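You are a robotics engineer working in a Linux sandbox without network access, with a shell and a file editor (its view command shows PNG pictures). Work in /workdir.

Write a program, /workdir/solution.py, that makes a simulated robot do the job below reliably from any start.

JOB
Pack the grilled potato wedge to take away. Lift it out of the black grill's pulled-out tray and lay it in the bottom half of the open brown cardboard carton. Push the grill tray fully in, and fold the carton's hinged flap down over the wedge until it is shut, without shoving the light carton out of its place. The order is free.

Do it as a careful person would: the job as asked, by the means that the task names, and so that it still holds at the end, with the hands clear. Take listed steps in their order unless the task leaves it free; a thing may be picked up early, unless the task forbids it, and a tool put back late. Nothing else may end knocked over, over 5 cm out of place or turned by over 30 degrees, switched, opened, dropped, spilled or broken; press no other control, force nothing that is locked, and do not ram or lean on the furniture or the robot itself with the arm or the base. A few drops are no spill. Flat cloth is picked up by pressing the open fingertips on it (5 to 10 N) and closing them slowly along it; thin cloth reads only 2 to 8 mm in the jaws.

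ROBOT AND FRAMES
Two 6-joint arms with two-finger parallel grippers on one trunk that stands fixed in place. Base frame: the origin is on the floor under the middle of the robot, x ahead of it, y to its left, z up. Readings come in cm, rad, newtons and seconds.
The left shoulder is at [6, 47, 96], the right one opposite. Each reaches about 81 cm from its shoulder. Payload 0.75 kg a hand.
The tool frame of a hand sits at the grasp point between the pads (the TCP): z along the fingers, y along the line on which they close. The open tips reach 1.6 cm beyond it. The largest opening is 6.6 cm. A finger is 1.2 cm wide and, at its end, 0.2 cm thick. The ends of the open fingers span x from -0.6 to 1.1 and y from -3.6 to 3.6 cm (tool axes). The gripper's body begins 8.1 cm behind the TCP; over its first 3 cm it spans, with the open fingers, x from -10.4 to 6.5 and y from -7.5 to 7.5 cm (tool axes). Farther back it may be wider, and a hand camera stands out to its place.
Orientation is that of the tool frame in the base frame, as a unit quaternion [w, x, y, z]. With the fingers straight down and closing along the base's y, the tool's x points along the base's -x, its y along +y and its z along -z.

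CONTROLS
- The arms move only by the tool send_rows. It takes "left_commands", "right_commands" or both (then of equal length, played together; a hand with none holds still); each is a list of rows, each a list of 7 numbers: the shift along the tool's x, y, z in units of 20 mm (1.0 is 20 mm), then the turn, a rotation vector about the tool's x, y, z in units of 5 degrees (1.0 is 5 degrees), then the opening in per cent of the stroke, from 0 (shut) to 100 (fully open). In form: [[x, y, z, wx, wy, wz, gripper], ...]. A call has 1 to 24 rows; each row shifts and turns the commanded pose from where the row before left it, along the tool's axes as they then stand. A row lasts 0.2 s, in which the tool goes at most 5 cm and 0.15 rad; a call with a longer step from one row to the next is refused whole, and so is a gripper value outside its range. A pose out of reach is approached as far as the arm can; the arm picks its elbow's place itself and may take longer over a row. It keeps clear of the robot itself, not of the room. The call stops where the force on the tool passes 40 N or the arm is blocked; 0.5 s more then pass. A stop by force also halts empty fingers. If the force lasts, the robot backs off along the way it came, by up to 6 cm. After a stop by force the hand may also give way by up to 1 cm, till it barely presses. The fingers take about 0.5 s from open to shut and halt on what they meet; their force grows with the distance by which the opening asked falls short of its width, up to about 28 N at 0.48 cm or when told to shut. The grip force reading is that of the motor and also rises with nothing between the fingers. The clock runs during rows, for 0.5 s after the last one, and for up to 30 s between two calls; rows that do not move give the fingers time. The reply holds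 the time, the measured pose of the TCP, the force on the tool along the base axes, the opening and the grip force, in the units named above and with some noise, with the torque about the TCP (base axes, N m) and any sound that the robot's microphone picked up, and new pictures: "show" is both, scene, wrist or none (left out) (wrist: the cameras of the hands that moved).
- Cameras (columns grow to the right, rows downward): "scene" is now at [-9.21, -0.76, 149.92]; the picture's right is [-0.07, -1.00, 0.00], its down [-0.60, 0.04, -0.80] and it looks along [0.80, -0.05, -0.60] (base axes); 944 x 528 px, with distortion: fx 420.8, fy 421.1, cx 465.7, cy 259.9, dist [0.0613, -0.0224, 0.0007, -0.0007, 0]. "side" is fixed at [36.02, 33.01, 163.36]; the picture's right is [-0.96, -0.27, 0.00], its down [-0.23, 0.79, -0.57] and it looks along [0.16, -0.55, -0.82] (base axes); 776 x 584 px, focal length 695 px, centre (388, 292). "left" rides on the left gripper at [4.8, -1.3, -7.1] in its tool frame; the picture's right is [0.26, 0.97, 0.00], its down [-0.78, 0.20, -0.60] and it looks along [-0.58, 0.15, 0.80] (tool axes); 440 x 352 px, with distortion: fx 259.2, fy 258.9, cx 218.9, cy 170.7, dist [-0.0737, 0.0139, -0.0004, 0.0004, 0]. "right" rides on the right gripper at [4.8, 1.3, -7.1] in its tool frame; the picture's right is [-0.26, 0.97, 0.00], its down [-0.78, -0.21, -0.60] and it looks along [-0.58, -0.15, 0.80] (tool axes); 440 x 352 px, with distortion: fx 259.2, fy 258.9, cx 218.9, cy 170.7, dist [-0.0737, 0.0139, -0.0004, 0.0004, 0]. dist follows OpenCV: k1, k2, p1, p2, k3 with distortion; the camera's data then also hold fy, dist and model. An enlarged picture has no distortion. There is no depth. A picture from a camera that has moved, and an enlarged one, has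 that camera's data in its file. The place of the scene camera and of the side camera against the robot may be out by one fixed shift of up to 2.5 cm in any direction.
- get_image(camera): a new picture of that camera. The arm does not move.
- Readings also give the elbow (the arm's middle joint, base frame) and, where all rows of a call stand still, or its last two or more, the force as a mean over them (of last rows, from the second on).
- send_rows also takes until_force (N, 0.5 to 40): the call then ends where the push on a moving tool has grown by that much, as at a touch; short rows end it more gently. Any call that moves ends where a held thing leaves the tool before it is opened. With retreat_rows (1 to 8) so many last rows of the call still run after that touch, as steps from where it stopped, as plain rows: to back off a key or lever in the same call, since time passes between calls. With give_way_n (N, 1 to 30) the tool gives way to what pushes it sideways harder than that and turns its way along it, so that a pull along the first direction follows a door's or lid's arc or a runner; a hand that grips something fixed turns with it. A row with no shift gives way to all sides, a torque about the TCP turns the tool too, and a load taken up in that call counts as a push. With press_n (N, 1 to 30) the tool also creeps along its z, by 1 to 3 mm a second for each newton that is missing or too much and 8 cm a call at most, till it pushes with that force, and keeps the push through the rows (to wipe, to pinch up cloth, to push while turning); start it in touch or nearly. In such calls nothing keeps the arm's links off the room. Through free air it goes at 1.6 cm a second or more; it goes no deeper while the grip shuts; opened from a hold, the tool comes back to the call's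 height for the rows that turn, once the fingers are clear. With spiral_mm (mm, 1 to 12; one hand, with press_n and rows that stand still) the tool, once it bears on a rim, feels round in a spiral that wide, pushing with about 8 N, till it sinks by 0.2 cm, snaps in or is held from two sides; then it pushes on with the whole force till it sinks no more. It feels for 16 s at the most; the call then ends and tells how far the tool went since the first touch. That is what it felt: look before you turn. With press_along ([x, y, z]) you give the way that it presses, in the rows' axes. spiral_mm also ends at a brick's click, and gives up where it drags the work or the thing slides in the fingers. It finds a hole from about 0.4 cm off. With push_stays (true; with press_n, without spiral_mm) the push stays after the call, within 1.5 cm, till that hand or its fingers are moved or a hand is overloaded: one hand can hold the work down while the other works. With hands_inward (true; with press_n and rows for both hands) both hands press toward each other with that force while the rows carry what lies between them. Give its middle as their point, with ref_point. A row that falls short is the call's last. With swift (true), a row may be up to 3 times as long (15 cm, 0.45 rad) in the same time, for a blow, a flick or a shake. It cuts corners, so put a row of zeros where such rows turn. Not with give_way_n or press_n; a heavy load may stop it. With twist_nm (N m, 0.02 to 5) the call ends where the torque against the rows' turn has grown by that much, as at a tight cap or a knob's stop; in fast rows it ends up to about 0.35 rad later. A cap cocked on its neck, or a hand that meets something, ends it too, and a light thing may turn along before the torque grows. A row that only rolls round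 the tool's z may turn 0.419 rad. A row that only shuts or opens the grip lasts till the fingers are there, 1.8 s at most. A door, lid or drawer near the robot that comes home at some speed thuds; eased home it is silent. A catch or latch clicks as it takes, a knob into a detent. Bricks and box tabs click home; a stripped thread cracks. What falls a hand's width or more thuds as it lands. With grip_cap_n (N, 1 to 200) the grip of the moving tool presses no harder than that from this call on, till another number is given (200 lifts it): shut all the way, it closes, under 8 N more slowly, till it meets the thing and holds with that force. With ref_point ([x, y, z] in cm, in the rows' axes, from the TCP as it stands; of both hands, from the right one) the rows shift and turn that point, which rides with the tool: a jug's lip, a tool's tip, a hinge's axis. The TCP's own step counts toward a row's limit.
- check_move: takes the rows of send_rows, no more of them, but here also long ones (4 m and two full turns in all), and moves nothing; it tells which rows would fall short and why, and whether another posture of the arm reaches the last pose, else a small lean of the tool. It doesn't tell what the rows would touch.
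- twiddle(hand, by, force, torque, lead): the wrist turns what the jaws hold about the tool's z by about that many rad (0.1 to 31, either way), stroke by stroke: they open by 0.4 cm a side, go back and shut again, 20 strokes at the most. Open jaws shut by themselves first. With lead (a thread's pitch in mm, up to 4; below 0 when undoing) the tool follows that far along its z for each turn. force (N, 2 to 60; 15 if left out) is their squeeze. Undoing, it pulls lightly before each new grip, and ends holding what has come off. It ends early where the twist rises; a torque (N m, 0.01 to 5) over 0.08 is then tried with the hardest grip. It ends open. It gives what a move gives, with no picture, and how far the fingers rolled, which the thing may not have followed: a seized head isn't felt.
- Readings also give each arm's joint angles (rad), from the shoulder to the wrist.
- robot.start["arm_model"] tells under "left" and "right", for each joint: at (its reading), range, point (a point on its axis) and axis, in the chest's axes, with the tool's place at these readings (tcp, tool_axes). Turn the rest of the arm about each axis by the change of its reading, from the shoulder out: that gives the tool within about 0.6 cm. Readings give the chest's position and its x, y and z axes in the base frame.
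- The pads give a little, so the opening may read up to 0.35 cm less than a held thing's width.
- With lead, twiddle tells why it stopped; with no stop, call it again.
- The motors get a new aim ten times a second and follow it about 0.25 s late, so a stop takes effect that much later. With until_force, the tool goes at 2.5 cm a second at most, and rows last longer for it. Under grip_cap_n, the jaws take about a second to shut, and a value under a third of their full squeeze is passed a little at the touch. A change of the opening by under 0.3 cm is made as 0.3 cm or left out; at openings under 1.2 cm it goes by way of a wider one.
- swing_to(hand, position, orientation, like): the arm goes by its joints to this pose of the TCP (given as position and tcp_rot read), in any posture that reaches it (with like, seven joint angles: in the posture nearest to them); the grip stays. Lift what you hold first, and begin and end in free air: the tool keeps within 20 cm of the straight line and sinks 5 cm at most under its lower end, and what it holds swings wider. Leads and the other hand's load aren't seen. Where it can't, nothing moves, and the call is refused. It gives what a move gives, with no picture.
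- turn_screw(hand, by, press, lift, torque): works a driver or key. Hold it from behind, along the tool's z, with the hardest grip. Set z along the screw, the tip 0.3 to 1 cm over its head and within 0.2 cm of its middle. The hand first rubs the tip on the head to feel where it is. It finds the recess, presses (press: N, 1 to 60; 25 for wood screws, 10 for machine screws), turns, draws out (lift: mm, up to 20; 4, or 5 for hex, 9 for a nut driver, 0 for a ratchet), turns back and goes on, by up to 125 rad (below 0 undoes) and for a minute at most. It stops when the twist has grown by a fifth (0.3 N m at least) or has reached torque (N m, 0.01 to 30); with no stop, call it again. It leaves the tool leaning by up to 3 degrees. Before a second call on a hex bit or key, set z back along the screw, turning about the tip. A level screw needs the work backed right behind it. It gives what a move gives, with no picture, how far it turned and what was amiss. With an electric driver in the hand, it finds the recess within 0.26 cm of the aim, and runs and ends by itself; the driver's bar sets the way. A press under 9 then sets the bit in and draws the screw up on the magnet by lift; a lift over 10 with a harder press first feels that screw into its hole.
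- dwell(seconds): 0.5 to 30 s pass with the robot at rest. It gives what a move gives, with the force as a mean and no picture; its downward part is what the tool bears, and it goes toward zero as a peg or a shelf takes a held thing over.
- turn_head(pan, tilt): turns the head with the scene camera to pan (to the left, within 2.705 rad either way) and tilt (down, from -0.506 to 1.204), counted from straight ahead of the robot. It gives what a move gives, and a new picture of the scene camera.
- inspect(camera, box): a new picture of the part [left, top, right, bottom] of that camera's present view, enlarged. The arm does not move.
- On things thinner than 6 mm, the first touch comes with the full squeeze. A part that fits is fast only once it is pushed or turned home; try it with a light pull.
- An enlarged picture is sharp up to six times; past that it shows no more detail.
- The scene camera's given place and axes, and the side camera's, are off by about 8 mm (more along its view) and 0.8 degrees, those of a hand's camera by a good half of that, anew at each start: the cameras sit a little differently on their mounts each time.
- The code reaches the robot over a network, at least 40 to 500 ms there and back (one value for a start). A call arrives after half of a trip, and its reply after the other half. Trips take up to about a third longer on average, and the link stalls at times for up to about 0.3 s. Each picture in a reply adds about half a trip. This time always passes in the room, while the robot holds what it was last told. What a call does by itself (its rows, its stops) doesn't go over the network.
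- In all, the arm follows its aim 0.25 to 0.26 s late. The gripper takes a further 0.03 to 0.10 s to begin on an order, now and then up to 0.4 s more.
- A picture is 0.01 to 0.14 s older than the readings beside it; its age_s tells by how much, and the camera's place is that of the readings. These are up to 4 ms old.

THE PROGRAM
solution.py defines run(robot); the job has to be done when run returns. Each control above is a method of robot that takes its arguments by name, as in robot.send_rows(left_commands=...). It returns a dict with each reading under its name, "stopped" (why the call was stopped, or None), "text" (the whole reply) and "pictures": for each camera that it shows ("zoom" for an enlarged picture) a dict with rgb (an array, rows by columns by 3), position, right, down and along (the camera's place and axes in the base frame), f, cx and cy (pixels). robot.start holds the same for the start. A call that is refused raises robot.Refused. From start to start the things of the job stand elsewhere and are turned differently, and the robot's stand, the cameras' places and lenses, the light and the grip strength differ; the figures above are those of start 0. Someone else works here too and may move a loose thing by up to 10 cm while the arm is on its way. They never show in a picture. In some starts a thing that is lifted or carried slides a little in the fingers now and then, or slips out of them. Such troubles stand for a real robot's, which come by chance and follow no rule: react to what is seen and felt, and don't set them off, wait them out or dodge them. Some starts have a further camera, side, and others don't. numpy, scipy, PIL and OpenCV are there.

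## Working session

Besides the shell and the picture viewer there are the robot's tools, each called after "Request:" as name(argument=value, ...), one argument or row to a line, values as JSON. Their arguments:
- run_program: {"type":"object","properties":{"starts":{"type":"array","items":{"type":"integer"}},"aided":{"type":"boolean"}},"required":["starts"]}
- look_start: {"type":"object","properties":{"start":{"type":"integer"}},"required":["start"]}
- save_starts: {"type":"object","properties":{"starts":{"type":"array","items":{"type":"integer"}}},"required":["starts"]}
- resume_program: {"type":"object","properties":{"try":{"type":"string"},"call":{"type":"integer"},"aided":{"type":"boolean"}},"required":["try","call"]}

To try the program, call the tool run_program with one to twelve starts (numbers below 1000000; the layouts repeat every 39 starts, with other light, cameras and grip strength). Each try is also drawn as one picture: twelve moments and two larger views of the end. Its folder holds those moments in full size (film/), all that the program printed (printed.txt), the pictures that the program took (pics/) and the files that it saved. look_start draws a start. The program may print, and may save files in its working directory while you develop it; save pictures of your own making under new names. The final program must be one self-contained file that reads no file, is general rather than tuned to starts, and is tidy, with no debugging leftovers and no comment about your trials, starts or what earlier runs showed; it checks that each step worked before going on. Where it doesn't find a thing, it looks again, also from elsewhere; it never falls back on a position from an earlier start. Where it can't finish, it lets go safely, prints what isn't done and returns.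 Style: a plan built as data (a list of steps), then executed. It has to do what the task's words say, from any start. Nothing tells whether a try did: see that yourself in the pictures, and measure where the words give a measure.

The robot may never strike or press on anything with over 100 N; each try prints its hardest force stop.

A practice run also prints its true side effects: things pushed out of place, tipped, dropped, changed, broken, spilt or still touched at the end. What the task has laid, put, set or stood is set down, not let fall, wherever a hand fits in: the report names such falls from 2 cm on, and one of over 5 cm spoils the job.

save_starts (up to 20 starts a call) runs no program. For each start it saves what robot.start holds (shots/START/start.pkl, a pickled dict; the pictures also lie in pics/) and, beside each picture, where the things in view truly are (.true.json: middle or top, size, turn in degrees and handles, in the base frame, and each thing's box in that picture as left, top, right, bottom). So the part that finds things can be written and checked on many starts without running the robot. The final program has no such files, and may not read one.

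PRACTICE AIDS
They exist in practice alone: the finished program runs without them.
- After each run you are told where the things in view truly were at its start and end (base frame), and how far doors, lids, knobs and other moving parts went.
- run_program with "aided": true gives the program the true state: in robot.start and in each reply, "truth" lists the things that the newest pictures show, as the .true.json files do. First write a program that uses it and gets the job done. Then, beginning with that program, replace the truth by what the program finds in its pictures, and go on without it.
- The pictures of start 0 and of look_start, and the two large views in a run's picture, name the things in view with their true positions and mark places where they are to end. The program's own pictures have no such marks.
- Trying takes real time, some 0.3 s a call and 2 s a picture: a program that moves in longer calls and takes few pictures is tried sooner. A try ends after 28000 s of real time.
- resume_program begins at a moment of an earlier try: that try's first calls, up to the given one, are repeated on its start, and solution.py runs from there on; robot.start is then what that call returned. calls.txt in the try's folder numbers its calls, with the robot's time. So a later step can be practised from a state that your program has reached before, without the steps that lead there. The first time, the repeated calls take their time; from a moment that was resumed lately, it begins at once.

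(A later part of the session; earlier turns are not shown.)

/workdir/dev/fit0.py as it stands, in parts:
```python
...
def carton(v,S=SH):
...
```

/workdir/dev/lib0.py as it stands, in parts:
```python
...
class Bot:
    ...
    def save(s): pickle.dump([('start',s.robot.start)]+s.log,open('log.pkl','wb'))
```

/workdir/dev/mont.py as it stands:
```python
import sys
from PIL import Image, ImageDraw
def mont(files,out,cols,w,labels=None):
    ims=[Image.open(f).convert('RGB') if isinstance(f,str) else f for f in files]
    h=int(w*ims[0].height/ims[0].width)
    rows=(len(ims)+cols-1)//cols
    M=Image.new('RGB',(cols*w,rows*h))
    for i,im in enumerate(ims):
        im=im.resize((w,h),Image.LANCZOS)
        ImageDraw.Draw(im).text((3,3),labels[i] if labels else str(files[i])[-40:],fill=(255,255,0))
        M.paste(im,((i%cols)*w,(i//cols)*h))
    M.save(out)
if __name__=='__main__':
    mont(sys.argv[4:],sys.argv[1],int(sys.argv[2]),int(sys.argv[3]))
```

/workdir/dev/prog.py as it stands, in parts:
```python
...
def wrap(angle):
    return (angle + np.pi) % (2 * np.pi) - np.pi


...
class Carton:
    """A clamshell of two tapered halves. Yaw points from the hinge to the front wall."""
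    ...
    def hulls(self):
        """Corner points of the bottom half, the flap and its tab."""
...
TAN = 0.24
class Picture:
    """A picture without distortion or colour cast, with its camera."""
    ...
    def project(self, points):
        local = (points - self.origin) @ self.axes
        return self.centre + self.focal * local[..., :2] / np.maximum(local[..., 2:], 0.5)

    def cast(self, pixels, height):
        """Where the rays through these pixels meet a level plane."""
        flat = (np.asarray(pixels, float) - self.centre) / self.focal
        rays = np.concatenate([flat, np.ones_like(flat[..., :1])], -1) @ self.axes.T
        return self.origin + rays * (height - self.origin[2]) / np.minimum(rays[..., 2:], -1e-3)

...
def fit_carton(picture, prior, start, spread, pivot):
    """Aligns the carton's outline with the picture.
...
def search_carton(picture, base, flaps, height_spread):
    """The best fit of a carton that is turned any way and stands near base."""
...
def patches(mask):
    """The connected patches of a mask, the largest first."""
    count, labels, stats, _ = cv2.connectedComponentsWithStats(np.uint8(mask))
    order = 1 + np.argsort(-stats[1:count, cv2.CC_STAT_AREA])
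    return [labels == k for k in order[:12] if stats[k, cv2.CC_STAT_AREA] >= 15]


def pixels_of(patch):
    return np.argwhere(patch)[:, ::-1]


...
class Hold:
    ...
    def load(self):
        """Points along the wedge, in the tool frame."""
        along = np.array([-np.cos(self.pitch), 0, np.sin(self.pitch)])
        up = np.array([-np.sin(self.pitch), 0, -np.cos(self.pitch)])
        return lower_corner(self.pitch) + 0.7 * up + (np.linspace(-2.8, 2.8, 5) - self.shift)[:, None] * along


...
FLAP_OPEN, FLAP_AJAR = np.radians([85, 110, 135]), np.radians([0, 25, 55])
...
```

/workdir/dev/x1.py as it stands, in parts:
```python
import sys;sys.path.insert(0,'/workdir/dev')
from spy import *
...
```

Request:
run_program(
  starts=[41,53,54,55,56,57,58,78,80,119,106,98],
)

```text
start 41: the program ran to its end; ended at 308 s after 191 calls; force stops 0; side effects: none; picture: runs/041_start41/film.png
truly, at the start (base frame, cm): potato wedge middle [41.9, -36.8, 82.7], turned -65.0 degrees; burger box top [41.5, 3.3, 80.2], turned 89.0 degrees; grill tray middle [40.2, -35.2, 82.2], slid to 17.0 (shut 0.0, open 19.0); burger box lid middle [30.2, 3.6, 89.0], turned to 110.2 degrees (shut 0.0, open 165.0); mince toast middle [43.0, 77.0, 97.8], turned -20.0 degrees; glass plate middle [43.0, 77.0, 96.7], turned -90.0 degrees; party grill middle [61.5, -34.0, 84.6], turned -86.0 degrees; baking tray middle [53.5, 77.5, 96.2], turned 0.0 degrees; white cheese piece middle [38.0, 20.0, 81.5], turned -90.0 degrees; tongs middle [62.2, 77.9, 97.5], turned -20.0 degrees; food box middle [62.8, 78.5, 98.9], turned 0.0 degrees; olive tongs middle [66.6, 20.4, 90.7], turned -85.0 degrees; tongs arm middle [64.2, 79.5, 97.4], turned to -0.0 degrees (shut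 0.0, open 15.0); olive tongs arm middle [64.7, 18.5, 88.8], turned to -0.0 degrees (shut 0.0, open 7.0); burger box middle [41.5, 3.3, 81.8], turned 89.0 degrees; waffle iron lid middle [63.2, -3.5, 86.5], turned to -0.0 degrees (shut 0.0, open 84.0)
truly, at the end (base frame, cm): potato wedge middle [42.1, 3.8, 81.1], turned 167.0 degrees; burger box top [41.7, 3.4, 80.2], turned 89.0 degrees; grill tray middle [57.2, -34.1, 82.2], slid to 0.0 (shut 0.0, open 19.0); burger box lid middle [41.8, 3.4, 86.2], turned to -0.0 degrees (shut 0.0, open 165.0); glass plate middle [43.0, 77.0, 96.7], turned -90.0 degrees; white cheese piece middle [38.0, 20.0, 81.5], turned -90.0 degrees; party grill middle [61.5, -34.0, 84.6], turned -86.0 degrees; grill switch middle [66.9, -54.7, 84.5], turned to -26.0 degrees (shut -26.0, open 26.0); baking tray middle [53.5, 77.5, 96.2], turned 0.0 degrees
truly, parts that move: grill tray slides from 0 (shut) to 190 (open) mm: 170 at the start, -0 to 170 on the way, 0 at the end; burger box lid turns from 0 (shut) to 165 (open) degrees: 110.2 at the start, -0 to 110.5 on the way, -0 at the end; tongs arm turns from 0 (shut) to 15 (open) degrees: -0 at the start, -0 to -0 on the way, -0 at the end; olive tongs arm turns from 0 (shut) to 7 (open) degrees: -0 at the start, -0 to -0 on the way, -0 at the end; waffle iron lid turns from 0 (shut) to 84 (open) degrees: -0 at the start, -0 to -0 on the way, -0 at the end; pail handle turns from 0 (shut) to 234 (open) degrees: -0 at the start, -0 to -0 on the way, -0 at the end; grill switch turns from -26 (shut) to 26 (open) degrees: -26 at the start, -26 to -26 on the way, -26 at the end
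lay the wedge in the carton: the right arm was stopped: stopped in row 2 (right hand): the held thing left the tool; the commanded pose is now the measured one
Done: the wedge is in the carton, the tray is in and the flap is shut.

start 53: the program ran to its end; ended at 238 s after 157 calls; force stops 0; side effects: none; picture: runs/041_start53/film.png
truly, at the start (base frame, cm): potato wedge middle [47.7, -21.6, 82.7], turned 15.0 degrees; burger box top [36.8, -2.1, 80.2], turned -118.0 degrees; grill tray middle [40.2, -35.2, 82.2], slid to 17.0 (shut 0.0, open 19.0); burger box lid middle [46.7, -7.4, 89.0], turned to 110.2 degrees (shut 0.0, open 165.0); burger box middle [36.8, -2.1, 81.8], turned -118.0 degrees; white cheese piece middle [38.0, 20.0, 81.5], turned -90.0 degrees; pail lid middle [65.8, 13.4, 95.9], turned -90.0 degrees; waffle iron lid middle [63.2, -3.5, 86.5], turned to -0.0 degrees (shut 0.0, open 84.0); waffle iron middle [62.8, -3.5, 83.0], turned -90.0 degrees; olive tongs arm middle [64.7, 18.5, 88.8], turned to -0.0 degrees (shut 0.0, open 7.0)
truly, at the end (base frame, cm): potato wedge middle [36.7, -1.6, 81.1], turned 61.0 degrees; burger box top [36.8, -2.0, 80.2], turned -118.0 degrees; grill tray middle [57.2, -34.1, 82.2], slid to 0.0 (shut 0.0, open 19.0); burger box lid middle [36.8, -2.0, 86.2], turned to -0.0 degrees (shut 0.0, open 165.0); mince toast middle [43.0, 77.0, 97.8], turned -20.0 degrees; glass plate middle [43.0, 77.0, 96.7], turned -90.0 degrees; capers jar middle [54.8, 77.0, 136.4], turned 10.0 degrees; white cheese piece middle [38.0, 20.0, 81.5], turned -90.0 degrees; baking tray middle [53.5, 77.5, 96.2], turned 0.0 degrees; roast peppers jar middle [62.2, 74.0, 136.6], turned -20.0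 degrees
truly, parts that move: grill tray slides from 0 (shut) to 190 (open) mm: 170 at the start, -0 to 170 on the way, 0 at the end; burger box lid turns from 0 (shut) to 165 (open) degrees: 110.2 at the start, -0 to 110.4 on the way, -0 at the end; waffle iron lid turns from 0 (shut) to 84 (open) degrees: -0 at the start, -0 to -0 on the way, -0 at the end; olive tongs arm turns from 0 (shut) to 7 (open) degrees: -0 at the start, -0 to -0 on the way, -0 at the end; grill switch turns from -26 (shut) to 26 (open) degrees: -26 at the start, -26 to -26 on the way, -26 at the end
Done: the wedge is in the carton, the tray is in and the flap is shut.

start 54: the program ran to its end; ended at 206 s after 145 calls; force stops 0; side effects: none; picture: runs/041_start54/film.png
truly, at the start (base frame, cm): potato wedge middle [54.8, -31.2, 82.7], turned -165.0 degrees; burger box top [43.5, 4.6, 80.2], turned -81.0 degrees; grill tray middle [50.2, -35.2, 82.2], slid to 17.0 (shut 0.0, open 19.0); burger box lid middle [54.6, 6.4, 89.0], turned to 110.2 degrees (shut 0.0, open 165.0); burger box middle [43.5, 4.6, 81.8], turned -81.0 degrees; white cheese piece middle [48.0, 20.0, 81.5], turned -90.0 degrees
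truly, at the end (base frame, cm): potato wedge middle [43.7, 4.5, 81.1], turned 179.0 degrees; burger box top [43.5, 4.1, 80.2], turned -82.0 degrees; grill tray middle [67.2, -34.0, 82.2], slid to 0.0 (shut 0.0, open 19.0); burger box lid middle [43.5, 4.0, 86.2], turned to -0.0 degrees (shut 0.0, open 165.0); white cheese piece middle [48.0, 20.0, 81.5], turned -90.0 degrees
truly, parts that move: grill tray slides from 0 (shut) to 190 (open) mm: 170 at the start, -0 to 170 on the way, 0 at the end; burger box lid turns from 0 (shut) to 165 (open) degrees: 110.2 at the start, -0 to 111.1 on the way, -0 at the end; waffle iron lid turns from 0 (shut) to 84 (open) degrees: -0 at the start, -0 to -0 on the way, -0 at the end; olive tongs arm turns from 0 (shut) to 7 (open) degrees: -0 at the start, -0 to -0 on the way, -0 at the end
Done: the wedge is in the carton, the tray is in and the flap is shut.

start 55: the program ran to its end; ended at 191 s after 124 calls; force stops 0; side effects: none; picture: runs/041_start55/film.png
truly, at the start (base frame, cm): potato wedge middle [34.6, -33.6, 82.7], turned -111.0 degrees; burger box top [36.5, 6.9, 80.2], turned -26.0 degrees; grill tray middle [40.2, -35.2, 82.2], slid to 17.0 (shut 0.0, open 19.0); burger box lid middle [41.4, 17.1, 89.0], turned to 110.2 degrees (shut 0.0, open 165.0); burger box middle [36.5, 6.9, 81.8], turned -26.0 degrees; white cheese piece middle [38.0, 20.0, 81.5], turned -90.0 degrees; party grill middle [61.5, -34.0, 84.6], turned -86.0 degrees; pail lid middle [65.8, 13.4, 95.9], turned -90.0 degrees; waffle iron lid middle [63.2, -3.5, 86.5], turned to -0.0 degrees (shut 0.0, open 84.0); olive tongs arm middle [64.7, 18.5, 88.8], turned to -0.0 degrees (shut 0.0, open 7.0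); waffle iron middle [62.8, -3.5, 83.0], turned -90.0 degrees; olive tongs middle [66.6, 20.4, 90.7], turned -85.0 degrees; olives pail middle [66.0, 16.8, 87.5], turned -28.0 degrees
truly, at the end (base frame, cm): potato wedge middle [36.0, 7.6, 81.1], turned -135.0 degrees; burger box top [36.6, 6.8, 80.2], turned -26.0 degrees; grill tray middle [57.2, -34.0, 82.2], slid to 0.0 (shut 0.0, open 19.0); burger box lid middle [36.5, 6.8, 86.2], turned to -0.0 degrees (shut 0.0, open 165.0); mince toast middle [43.0, 77.0, 97.8], turned -20.0 degrees; glass plate middle [43.0, 77.0, 96.7], turned -90.0 degrees; white cheese piece middle [38.0, 20.0, 81.5], turned -90.0 degrees; baking tray middle [53.5, 77.5, 96.2], turned 0.0 degrees; party grill middle [61.5, -34.0, 84.6], turned -86.0 degrees; grill switch middle [67.0, -54.7, 84.5], turned to -26.0 degrees (shut -26.0, open 26.0)
truly, parts that move: grill tray slides from 0 (shut) to 190 (open) mm: 170 at the start, -0 to 170 on the way, 0 at the end; burger box lid turns from 0 (shut) to 165 (open) degrees: 110.2 at the start, -0 to 110.4 on the way, -0 at the end; waffle iron lid turns from 0 (shut) to 84 (open) degrees: -0 at the start, -0 to -0 on the way, -0 at the end; olive tongs arm turns from 0 (shut) to 7 (open) degrees: -0 at the start, -0 to -0 on the way, -0 at the end; grill switch turns from -26 (shut) to 26 (open) degrees: -26 at the start, -26 to -26 on the way, -26 at the end
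Done: the wedge is in the carton, the tray is in and the flap is shut.

start 56: the program ran to its end; ended at 185 s after 135 calls; force stops 0; side effects: none; picture: runs/041_start56/film.png
truly, at the start (base frame, cm): potato wedge middle [41.6, -29.8, 82.7], turned 82.0 degrees; burger box top [47.9, -3.9, 80.2], turned -4.0 degrees; grill tray middle [45.2, -35.2, 82.2], slid to 17.0 (shut 0.0, open 19.0); burger box lid middle [48.7, 7.3, 89.0], turned to 110.2 degrees (shut 0.0, open 165.0); white cheese piece middle [43.0, 20.0, 81.5], turned -90.0 degrees; burger box middle [47.9, -3.9, 81.8], turned -4.0 degrees; pail lid middle [70.8, 13.4, 95.9], turned -90.0 degrees
truly, at the end (base frame, cm): potato wedge middle [47.5, -3.5, 81.1], turned 151.0 degrees; burger box top [47.8, -4.1, 80.2], turned -4.0 degrees; grill tray middle [62.2, -34.1, 82.2], slid to 0.0 (shut 0.0, open 19.0); burger box lid middle [47.8, -4.2, 86.2], turned to -0.0 degrees (shut 0.0, open 165.0); white cheese piece middle [43.0, 20.0, 81.5], turned -90.0 degrees
truly, parts that move: grill tray slides from 0 (shut) to 190 (open) mm: 170 at the start, -0 to 170 on the way, 0 at the end; burger box lid turns from 0 (shut) to 165 (open) degrees: 110.2 at the start, -0 to 110.3 on the way, -0 at the end; waffle iron lid turns from 0 (shut) to 84 (open) degrees: -0 at the start, -0 to -0 on the way, -0 at the end; olive tongs arm turns from 0 (shut) to 7 (open) degrees: -0 at the start, -0 to -0 on the way, -0 at the end
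Done: the wedge is in the carton, the tray is in and the flap is shut.

start 57: the program ran to its end; ended at 392 s after 266 calls; force stops 0; side effects: none; picture: runs/041_start57/film.png
truly, at the start (base frame, cm): potato wedge middle [43.0, -30.3, 82.7], turned -81.0 degrees; burger box top [43.1, -4.2, 80.2], turned 75.0 degrees; grill tray middle [50.2, -35.2, 82.2], slid to 17.0 (shut 0.0, open 19.0); burger box lid middle [32.2, -1.4, 89.0], turned to 110.2 degrees (shut 0.0, open 165.0); burger box middle [43.1, -4.2, 81.8], turned 75.0 degrees; white cheese piece middle [48.0, 20.0, 81.5], turned -90.0 degrees
truly, at the end (base frame, cm): potato wedge middle [43.6, -4.1, 81.1], turned -150.0 degrees; burger box top [43.4, -4.1, 80.2], turned 76.0 degrees; grill tray middle [67.2, -34.0, 82.2], slid to 0.0 (shut 0.0, open 19.0); burger box lid middle [43.4, -4.1, 86.2], turned to -0.0 degrees (shut 0.0, open 165.0); mince toast middle [53.0, 77.0, 97.8], turned -20.0 degrees; glass plate middle [53.0, 77.0, 96.7], turned -90.0 degrees; pizza pan middle [21.0, 79.5, 96.3], turned -50.0 degrees; white cheese piece middle [48.0, 20.0, 81.5], turned -90.0 degrees
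truly, parts that move: grill tray slides from 0 (shut) to 190 (open) mm: 170 at the start, -0 to 170.1 on the way, 0 at the end; burger box lid turns from 0 (shut) to 165 (open) degrees: 110.2 at the start, -0 to 110.6 on the way, -0 at the end; waffle iron lid turns from 0 (shut) to 84 (open) degrees: -0 at the start, -0 to -0 on the way, -0 at the end; olive tongs arm turns from 0 (shut) to 7 (open) degrees: -0 at the start, -0 to -0 on the way, -0 at the end
lift the wedge out: the right arm was stopped: stopped in row 6 (right hand): the held thing left the tool; the commanded pose is now the measured one
lift the wedge out: the right arm was stopped: stopped in row 6 (right hand): the held thing left the tool; the commanded pose is now the measured one
lift the wedge out: the right arm was stopped: stopped in row 6 (right hand): the held thing left the tool; the commanded pose is now the measured one
lift the wedge out: the right arm was stopped: stopped in row 5 (right hand): the held thing left the tool; the commanded pose is now the measured one
lift the wedge out: the right arm was stopped: stopped in row 7 (right hand): the held thing left the tool; the commanded pose is now the measured one
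Done: the wedge is in the carton, the tray is in and the flap is shut.

start 58: the program ran to its end; ended at 43 s after 30 calls; force stops 0; side effects: none; picture: runs/041_start58/film.png
truly, at the start (base frame, cm): potato wedge middle [40.9, -20.4, 82.7], turned -179.0 degrees; burger box top [35.3, -5.4, 80.2], turned 103.0 degrees; grill tray middle [40.2, -35.2, 82.2], slid to 17.0 (shut 0.0, open 19.0); burger box lid middle [24.3, -8.0, 89.0], turned to 110.2 degrees (shut 0.0, open 165.0); mince toast middle [43.0, 77.0, 97.8], turned -20.0 degrees; glass plate middle [43.0, 77.0, 96.7], turned -90.0 degrees; baking tray middle [53.5, 77.5, 96.2], turned 0.0 degrees; party grill middle [61.5, -34.0, 84.6], turned -86.0 degrees; tongs middle [62.2, 77.9, 97.5], turned -20.0 degrees; white cheese piece middle [38.0, 20.0, 81.5], turned -90.0 degrees; food box middle [62.8, 78.5, 98.9], turned 0.0 degrees; olive tongs middle [66.6, 20.4, 90.7], turned -85.0 degrees; tongs arm middle [64.2, 79.5, 97.4], turned to -0.0 degrees (shut 0.0, open 15.0); olive tongs arm middle [64.7, 18.5, 88.8], turned to -0.0 degrees (shut 0.0, open 7.0)
truly, at the end (base frame, cm): potato wedge middle [40.9, -20.4, 82.7], turned -179.0 degrees; burger box top [35.3, -5.4, 80.2], turned 103.0 degrees; grill tray middle [40.2, -35.2, 82.2], slid to 17.0 (shut 0.0, open 19.0); burger box lid middle [24.3, -8.0, 89.0], turned to 110.2 degrees (shut 0.0, open 165.0); mince toast middle [43.0, 77.0, 97.8], turned -20.0 degrees; glass plate middle [43.0, 77.0, 96.7], turned -90.0 degrees; white cheese piece middle [38.0, 20.0, 81.5], turned -90.0 degrees; baking tray middle [53.5, 77.5, 96.2], turned 0.0 degrees
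truly, parts that move: grill tray slides from 0 (shut) to 190 (open) mm: 170 at the start, 170 to 170 on the way, 170 at the end; burger box lid turns from 0 (shut) to 165 (open) degrees: 110.2 at the start, 110.2 to 110.2 on the way, 110.2 at the end; tongs arm turns from 0 (shut) to 15 (open) degrees: -0 at the start, -0 to -0 on the way, -0 at the end; olive tongs arm turns from 0 (shut) to 7 (open) degrees: -0 at the start, -0 to -0 on the way, -0 at the end
find the carton and the grill: the carton is not to be seen
find the carton and the grill: the carton is not to be seen
find the carton and the grill: the carton is not to be seen
Not done: find the carton and the grill; find the wedge and make room round it; fold the flap shut; lay the wedge in the carton; lift the wedge out; push the tray in

start 78: the program ran to its end; ended at 246 s after 178 calls; force stops 0; side effects: none; picture: runs/041_start78/film.png
truly, at the start (base frame, cm): potato wedge middle [56.2, -23.2, 82.7], turned 135.0 degrees; burger box top [49.1, 3.9, 80.2], turned -72.0 degrees; grill tray middle [50.2, -35.2, 82.2], slid to 17.0 (shut 0.0, open 19.0); burger box lid middle [59.8, 7.5, 89.0], turned to 110.2 degrees (shut 0.0, open 165.0); burger box middle [49.1, 3.9, 81.8], turned -72.0 degrees; white cheese piece middle [48.0, 20.0, 81.5], turned -90.0 degrees
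truly, at the end (base frame, cm): potato wedge middle [49.4, 3.5, 81.1], turned -166.0 degrees; burger box top [49.2, 3.5, 80.2], turned -72.0 degrees; grill tray middle [67.2, -34.0, 82.2], slid to 0.0 (shut 0.0, open 19.0); burger box lid middle [49.1, 3.5, 86.2], turned to -0.0 degrees (shut 0.0, open 165.0); mince toast middle [53.0, 77.0, 97.8], turned -20.0 degrees; glass plate middle [53.0, 77.0, 96.7], turned -90.0 degrees; pizza pan middle [21.0, 79.5, 96.3], turned -50.0 degrees; white cheese piece middle [48.0, 20.0, 81.5], turned -90.0 degrees
truly, parts that move: grill tray slides from 0 (shut) to 190 (open) mm: 170 at the start, -0 to 170.2 on the way, 0 at the end; burger box lid turns from 0 (shut) to 165 (open) degrees: 110.2 at the start, -0 to 111.1 on the way, -0 at the end; waffle iron lid turns from 0 (shut) to 84 (open) degrees: -0 at the start, -0 to -0 on the way, -0 at the end; olive tongs arm turns from 0 (shut) to 7 (open) degrees: -0 at the start, -0 to -0 on the way, -0 at the end; grill switch turns from -26 (shut) to 26 (open) degrees: -26 at the start, -26 to -26 on the way, -26 at the end
lift the wedge out: the wedge lies otherwise than it first seemed
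Done: the wedge is in the carton, the tray is in and the flap is shut.

start 80: the program ran to its end; ended at 243 s after 169 calls; force stops 0; side effects: none; picture: runs/041_start80/film.png
truly, at the start (base frame, cm): potato wedge middle [41.9, -36.8, 82.7], turned -65.0 degrees; burger box top [41.5, 3.3, 80.2], turned 89.0 degrees; grill tray middle [40.2, -35.2, 82.2], slid to 17.0 (shut 0.0, open 19.0); burger box lid middle [30.2, 3.6, 89.0], turned to 110.2 degrees (shut 0.0, open 165.0); mince toast middle [43.0, 77.0, 97.8], turned -20.0 degrees; glass plate middle [43.0, 77.0, 96.7], turned -90.0 degrees; party grill middle [61.5, -34.0, 84.6], turned -86.0 degrees; pizza pan middle [11.0, 79.5, 96.3], turned -50.0 degrees; baking tray middle [53.5, 77.5, 96.2], turned 0.0 degrees; white cheese piece middle [38.0, 20.0, 81.5], turned -90.0 degrees; sunflower oil bottle middle [29.5, 90.0, 108.9], turned -15.0 degrees
truly, at the end (base frame, cm): potato wedge middle [40.9, 3.5, 81.1], turned -178.0 degrees; burger box top [41.5, 3.2, 80.2], turned 89.0 degrees; grill tray middle [57.2, -34.1, 82.2], slid to 0.0 (shut 0.0, open 19.0); burger box lid middle [41.5, 3.2, 86.2], turned to -0.0 degrees (shut 0.0, open 165.0); mince toast middle [43.0, 77.0, 97.8], turned -20.0 degrees; glass plate middle [43.0, 77.0, 96.7], turned -90.0 degrees; white cheese piece middle [38.0, 20.0, 81.5], turned -90.0 degrees; party grill middle [61.5, -34.0, 84.6], turned -86.0 degrees; grill switch middle [66.9, -54.7, 84.5], turned to -26.0 degrees (shut -26.0, open 26.0); baking tray middle [53.5, 77.5, 96.2], turned 0.0 degrees
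truly, parts that move: grill tray slides from 0 (shut) to 190 (open) mm: 170 at the start, -0 to 170 on the way, 0 at the end; burger box lid turns from 0 (shut) to 165 (open) degrees: 110.2 at the start, -0 to 110.6 on the way, -0 at the end; grill switch turns from -26 (shut) to 26 (open) degrees: -26 at the start, -26 to -26 on the way, -26 at the end; waffle iron lid turns from 0 (shut) to 84 (open) degrees: -0 at the start, -0 to -0 on the way, -0 at the end; olive tongs arm turns from 0 (shut) to 7 (open) degrees: -0 at the start, -0 to -0 on the way, -0 at the end
Done: the wedge is in the carton, the tray is in and the flap is shut.

start 119: the program ran to its end; ended at 284 s after 161 calls; force stops 0; side effects: none; picture: runs/041_start119/film.png
truly, at the start (base frame, cm): potato wedge middle [41.9, -36.8, 82.7], turned -65.0 degrees; burger box top [41.5, 3.3, 80.2], turned 89.0 degrees; grill tray middle [40.2, -35.2, 82.2], slid to 17.0 (shut 0.0, open 19.0); burger box lid middle [30.2, 3.6, 89.0], turned to 110.2 degrees (shut 0.0, open 165.0); burger box middle [41.5, 3.3, 81.8], turned 89.0 degrees; white cheese piece middle [38.0, 20.0, 81.5], turned -90.0 degrees; party grill middle [61.5, -34.0, 84.6], turned -86.0 degrees; pail lid middle [65.8, 13.4, 95.9], turned -90.0 degrees; waffle iron lid middle [63.2, -3.5, 86.5], turned to -0.0 degrees (shut 0.0, open 84.0); waffle iron middle [62.8, -3.5, 83.0], turned -90.0 degrees; olive tongs arm middle [64.7, 18.5, 88.8], turned to -0.0 degrees (shut 0.0, open 7.0)
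truly, at the end (base frame, cm): potato wedge middle [42.5, 3.9, 81.1], turned 166.0 degrees; burger box top [41.8, 3.6, 80.2], turned 89.0 degrees; grill tray middle [57.2, -34.1, 82.2], slid to 0.0 (shut 0.0, open 19.0); burger box lid middle [41.9, 3.6, 86.2], turned to -0.0 degrees (shut 0.0, open 165.0); mince toast middle [43.0, 77.0, 97.8], turned -20.0 degrees; glass plate middle [43.0, 77.0, 96.7], turned -90.0 degrees; white cheese piece middle [38.0, 20.0, 81.5], turned -90.0 degrees; baking tray middle [53.5, 77.5, 96.2], turned 0.0 degrees; party grill middle [61.5, -34.0, 84.6], turned -86.0 degrees; grill switch middle [66.9, -54.7, 84.5], turned to -26.0 degrees (shut -26.0, open 26.0); roast peppers jar middle [62.2, 74.0, 136.6], turned -20.0 degrees
truly, parts that move: grill tray slides from 0 (shut) to 190 (open) mm: 170 at the start, -0 to 170 on the way, 0 at the end; burger box lid turns from 0 (shut) to 165 (open) degrees: 110.2 at the start, -0 to 110.6 on the way, -0 at the end; waffle iron lid turns from 0 (shut) to 84 (open) degrees: -0 at the start, -0 to -0 on the way, -0 at the end; olive tongs arm turns from 0 (shut) to 7 (open) degrees: -0 at the start, -0 to -0 on the way, -0 at the end; grill switch turns from -26 (shut) to 26 (open) degrees: -26 at the start, -26 to -26 on the way, -26 at the end
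Done: the wedge is in the carton, the tray is in and the flap is shut.

start 106: the program ran to its end; ended at 213 s after 159 calls; force stops 0; side effects: none; picture: runs/041_start106/film.png
truly, at the start (base frame, cm): potato wedge middle [44.8, -33.4, 82.7], turned -52.0 degrees; burger box top [41.6, -8.1, 80.2], turned -162.0 degrees; grill tray middle [45.2, -35.2, 82.2], slid to 17.0 (shut 0.0, open 19.0); burger box lid middle [45.1, -18.8, 89.0], turned to 110.2 degrees (shut 0.0, open 165.0); mince toast middle [48.0, 77.0, 97.8], turned -20.0 degrees; glass plate middle [48.0, 77.0, 96.7], turned -90.0 degrees; baking tray middle [58.5, 77.5, 96.2], turned 0.0 degrees; white cheese piece middle [43.0, 20.0, 81.5], turned -90.0 degrees; tongs middle [67.1, 77.9, 97.5], turned -20.0 degrees; food box middle [67.8, 78.5, 98.9], turned 0.0 degrees
truly, at the end (base frame, cm): potato wedge middle [42.2, -7.9, 81.1], turned 15.0 degrees; burger box top [41.8, -7.9, 80.2], turned -162.0 degrees; grill tray middle [62.2, -34.0, 82.2], slid to 0.0 (shut 0.0, open 19.0); burger box lid middle [41.8, -7.8, 86.2], turned to -0.0 degrees (shut 0.0, open 165.0); mince toast middle [48.0, 77.0, 97.8], turned -20.0 degrees; glass plate middle [48.0, 77.0, 96.7], turned -90.0 degrees; white cheese piece middle [43.0, 20.0, 81.5], turned -90.0 degrees
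truly, parts that move: grill tray slides from 0 (shut) to 190 (open) mm: 170 at the start, -0 to 170 on the way, 0 at the end; burger box lid turns from 0 (shut) to 165 (open) degrees: 110.2 at the start, -0 to 110.4 on the way, -0 at the end; waffle iron lid turns from 0 (shut) to 84 (open) degrees: -0 at the start, -0 to -0 on the way, -0 at the end; olive tongs arm turns from 0 (shut) to 7 (open) degrees: -0 at the start, -0 to -0 on the way, -0 at the end
Done: the wedge is in the carton, the tray is in and the flap is shut.

start 98: the program ran to its end; ended at 236 s after 162 calls; force stops 0; side effects: none; picture: runs/041_start98/film.png
truly, at the start (base frame, cm): potato wedge middle [38.8, -21.5, 82.7], turned -17.0 degrees; burger box top [34.1, -2.7, 80.2], turned 37.0 degrees; grill tray middle [35.2, -35.2, 82.2], slid to 17.0 (shut 0.0, open 19.0); burger box lid middle [27.3, 6.3, 89.0], turned to 110.2 degrees (shut 0.0, open 165.0); mince toast middle [38.0, 77.0, 97.8], turned -20.0 degrees; glass plate middle [38.0, 77.0, 96.7], turned -90.0 degrees; baking tray middle [48.5, 77.5, 96.2], turned 0.0 degrees; party grill middle [56.5, -34.0, 84.6], turned -86.0 degrees; tongs middle [57.1, 77.9, 97.5], turned -20.0 degrees; food box middle [57.8, 78.5, 98.9], turned 0.0 degrees; olive tongs middle [61.6, 20.4, 90.7], turned -85.0 degrees; tongs arm middle [59.1, 79.6, 97.4], turned to -0.0 degrees (shut 0.0, open 15.0); burger box middle [34.1, -2.7, 81.8], turned 37.0 degrees; white cheese piece middle [33.0, 20.0, 81.5], turned -90.0 degrees; olive tongs arm middle [59.7, 18.5, 88.8], turned to -0.0 degrees (shut 0.0, open 7.0); pail lid middle [60.8, 13.4, 95.9], turned -90.0 degrees
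truly, at the end (base frame, cm): potato wedge middle [35.3, -4.3, 81.1], turned 45.0 degrees; burger box top [34.2, -2.7, 80.2], turned 38.0 degrees; grill tray middle [52.2, -34.0, 82.2], slid to 0.0 (shut 0.0, open 19.0); burger box lid middle [34.3, -2.8, 86.2], turned to -0.0 degrees (shut 0.0, open 165.0); mince toast middle [38.0, 77.0, 97.8], turned -20.0 degrees; glass plate middle [38.0, 77.0, 96.7], turned -90.0 degrees; baking tray middle [48.5, 77.5, 96.2], turned 0.0 degrees; white cheese piece middle [33.0, 20.0, 81.5], turned -90.0 degrees; party grill middle [56.5, -34.0, 84.6], turned -86.0 degrees; roast peppers jar middle [57.2, 74.0, 136.6], turned -20.0 degrees; olive tongs middle [61.6, 20.4, 90.7], turned -85.0 degrees; tongs middle [57.1, 77.9, 97.5], turned -20.0 degrees; olive tongs arm middle [59.7, 18.5, 88.8], turned to -0.0 degrees (shut 0.0, open 7.0); pail lid middle [60.8, 13.4, 95.9], turned -90.0 degrees; food box middle [57.8, 78.5, 98.9], turned 0.0 degrees
truly, parts that move: grill tray slides from 0 (shut) to 190 (open) mm: 170 at the start, -0 to 170 on the way, 0 at the end; burger box lid turns from 0 (shut) to 165 (open) degrees: 110.2 at the start, -0 to 110.3 on the way, -0 at the end; tongs arm turns from 0 (shut) to 15 (open) degrees: -0 at the start, -0 to -0 on the way, -0 at the end; olive tongs arm turns from 0 (shut) to 7 (open) degrees: -0 at the start, -0 to -0 on the way, -0 at the end; grill switch turns from -26 (shut) to 26 (open) degrees: -26 at the start, -26 to -26 on the way, -26 at the end; waffle iron lid turns from 0 (shut) to 84 (open) degrees: -0 at the start, -0 to -0 on the way, -0 at the end
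lift the wedge out: the right arm was stopped: stopped in row 10 (right hand): the held thing left the tool; the commanded pose is now the measured one
Done: the wedge is in the carton, the tray is in and the flap is shut.
```

```bash
cd /workdir && ls runs/041_start58/pics/*.png && python3 dev/mont.py /tmp/m58.png 2 640 $(ls runs/041_start58/pics/*.png | grep -E "scene|zoom" | head -8)
```

```text
runs/041_start58/pics/000_left.png
runs/041_start58/pics/000_right.png
runs/041_start58/pics/000_scene.png
runs/041_start58/pics/000_side.png
runs/041_start58/pics/003_right.png
runs/041_start58/pics/007_left.png
runs/041_start58/pics/008_scene.png
runs/041_start58/pics/009_zoom.png
runs/041_start58/pics/010_scene.png
runs/041_start58/pics/011_zoom.png
runs/041_start58/pics/012_scene.png
runs/041_start58/pics/013_zoom.png
runs/041_start58/pics/014_scene.png
runs/041_start58/pics/015_zoom.png
runs/041_start58/pics/016_scene.png
runs/041_start58/pics/017_zoom.png
runs/041_start58/pics/018_scene.png
runs/041_start58/pics/019_zoom.png
runs/041_start58/pics/020_scene.png
runs/041_start58/pics/021_zoom.png
runs/041_start58/pics/022_scene.png
runs/041_start58/pics/023_zoom.png
runs/041_start58/pics/024_scene.png
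runs/041_start58/pics/025_zoom.png
runs/041_start58/pics/026_scene.png
runs/041_start58/pics/027_zoom.png
runs/041_start58/pics/028_scene.png
runs/041_start58/pics/029_zoom.png
runs/041_start58/pics/030_scene.png
runs/041_start58/pics/031_zoom.png
```

View /tmp/m58.png

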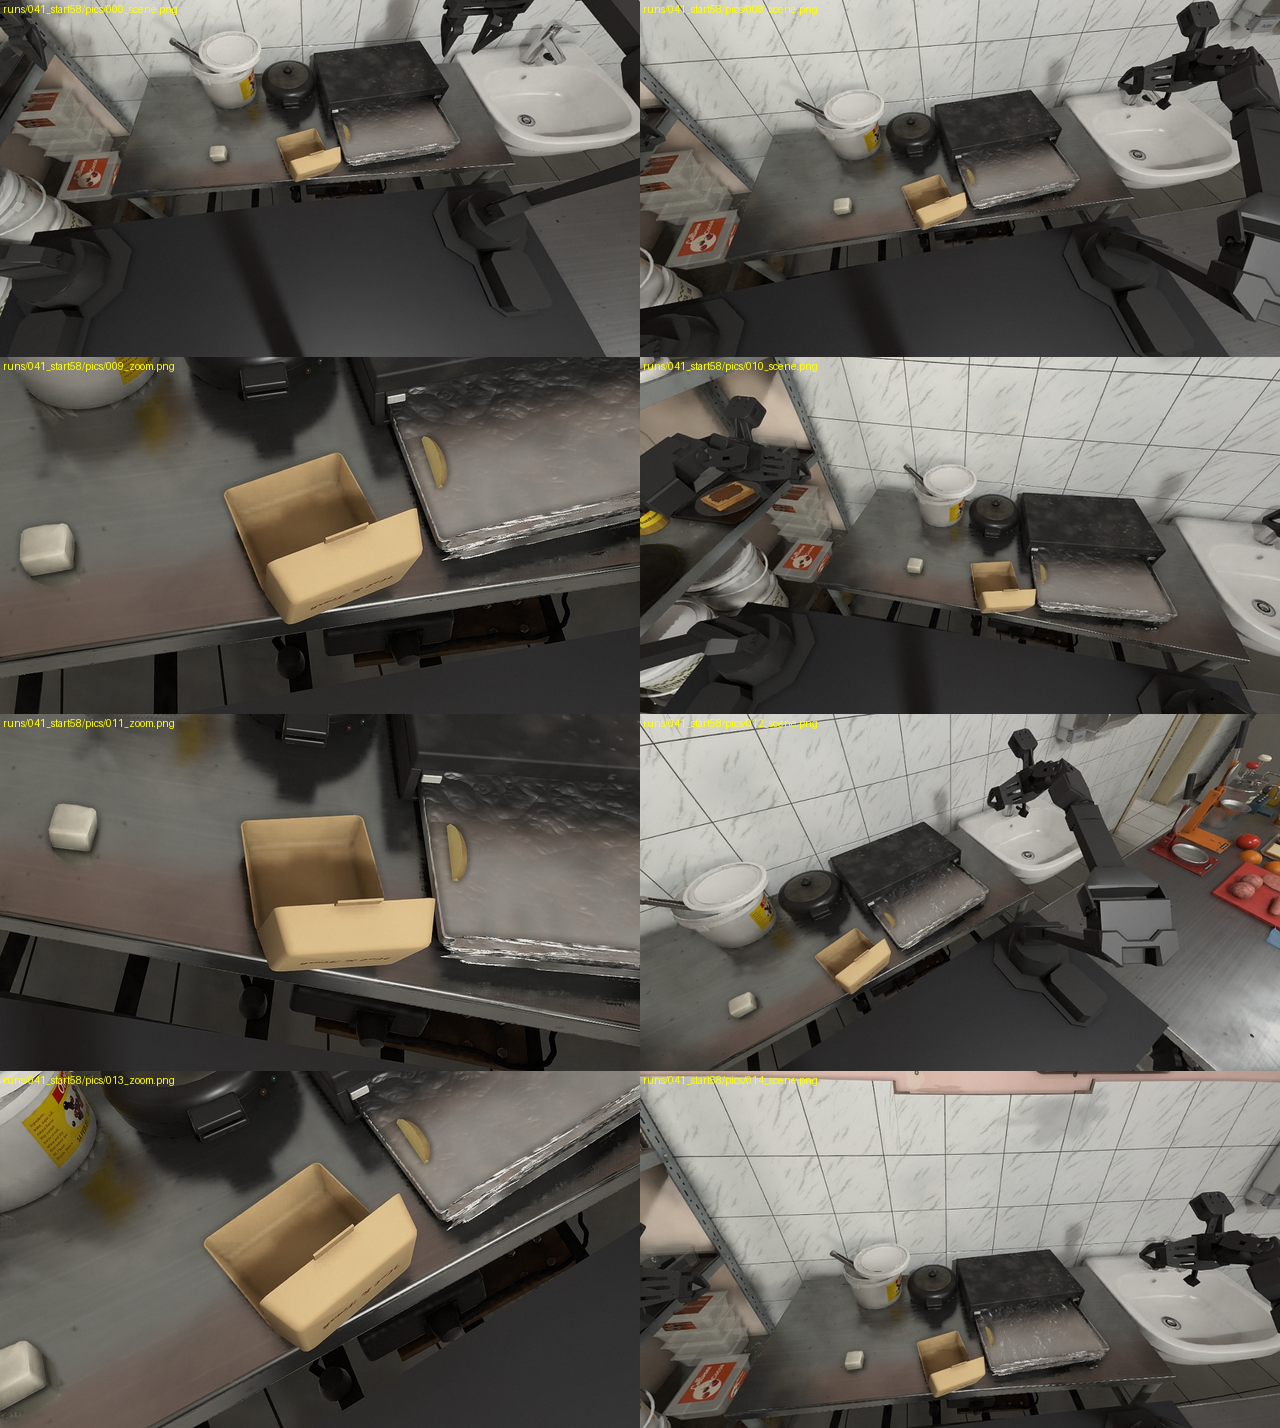

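```bash
cd /workdir && cat > /tmp/t58.py <<'E'
import sys;sys.path.insert(0,'/workdir/dev')
import json,glob
from PIL import Image
import numpy as np
from prog import *
np.set_printoptions(precision=2,suppress=True,linewidth=200)
def pic(p):
    d=json.load(open(p+'.json'));d['rgb']=np.array(Image.open(p+'.png').convert('RGB'));return Picture(d)
r='/workdir/runs/041_start58/pics/'
for n in (8,10,12,14):
    s=pic(r+'%03d_scene'%n);p=pic(r+'%03d_zoom'%(n+1))
    px=pixels_of(patches(s.tan>TAN)[0]);mid=s.cast(px.mean(0),85)
    f=search_carton(p,mid-5*Z,FLAP_OPEN,3)
    print(n,mid,f.carton.base,np.degrees([wrap(f.carton.yaw),f.carton.flap]),f.matched,f.overlap)
    c=Carton(np.array([35.3,-5.4,80]),np.radians(13),np.radians(110.2))
    g=fit_carton(p,c,np.zeros(8),[3,3,3,.3,.3,1e-4,1e-4,1e-4],p.origin)
    print('   from truth',g.carton.base,np.degrees([wrap(g.carton.yaw),g.carton.flap]),g.matched,g.overlap)
    im=p.rgb.copy()
    im[p.tan>TAN]=im[p.tan>TAN]//2+np.array([0,0,100],np.uint8)
    for cc,col in((f.carton,(255,0,0)),(g.carton,(0,255,0))):
        for h in cc.hulls():cv2.polylines(im,[cv2.convexHull(p.project(h).round().astype(np.int32))],True,col,1)
    Image.fromarray(im).save('/tmp/o58_%d.png'%n)
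E
python3 /tmp/t58.py && python3 dev/mont.py /tmp/m58b.png 2 640 /tmp/o58_8.png /tmp/o58_10.png /tmp/o58_12.png /tmp/o58_14.png
```

```text
8 [31.67 -3.92 85.  ] [35.39 -2.9  79.84] [ 13.42 111.15] 0.9436619718309859 0.7569980694980695
   from truth [35.25 -3.28 80.16] [ 13.06 111.12] 0.40654205607476634 0.7187286251709987
10 [30.97 -3.94 85.  ] [35.05 -2.7  79.45] [ 13.63 110.88] 0.8761061946902655 0.7200389669609916
   from truth [35.01 -3.27 79.72] [ 13.01 110.71] 0.3436123348017621 0.6627672930907351
12 [ -15.68 -125.11   85.  ] [  20.32 -155.6    80.  ] [ 0. 85.] 0.0 0.0
   from truth [35.84 -4.54 80.46] [ 13.38 111.28] 0.4080717488789238 0.6266452472662882
14 [31.51 -3.8  85.  ] [35.43 -2.77 79.77] [ 13.68 110.66] 0.9217391304347826 0.6816496667242936
   from truth [35.38 -3.17 80.02] [ 13.33 110.94] 0.36363636363636365 0.645942801381174
```

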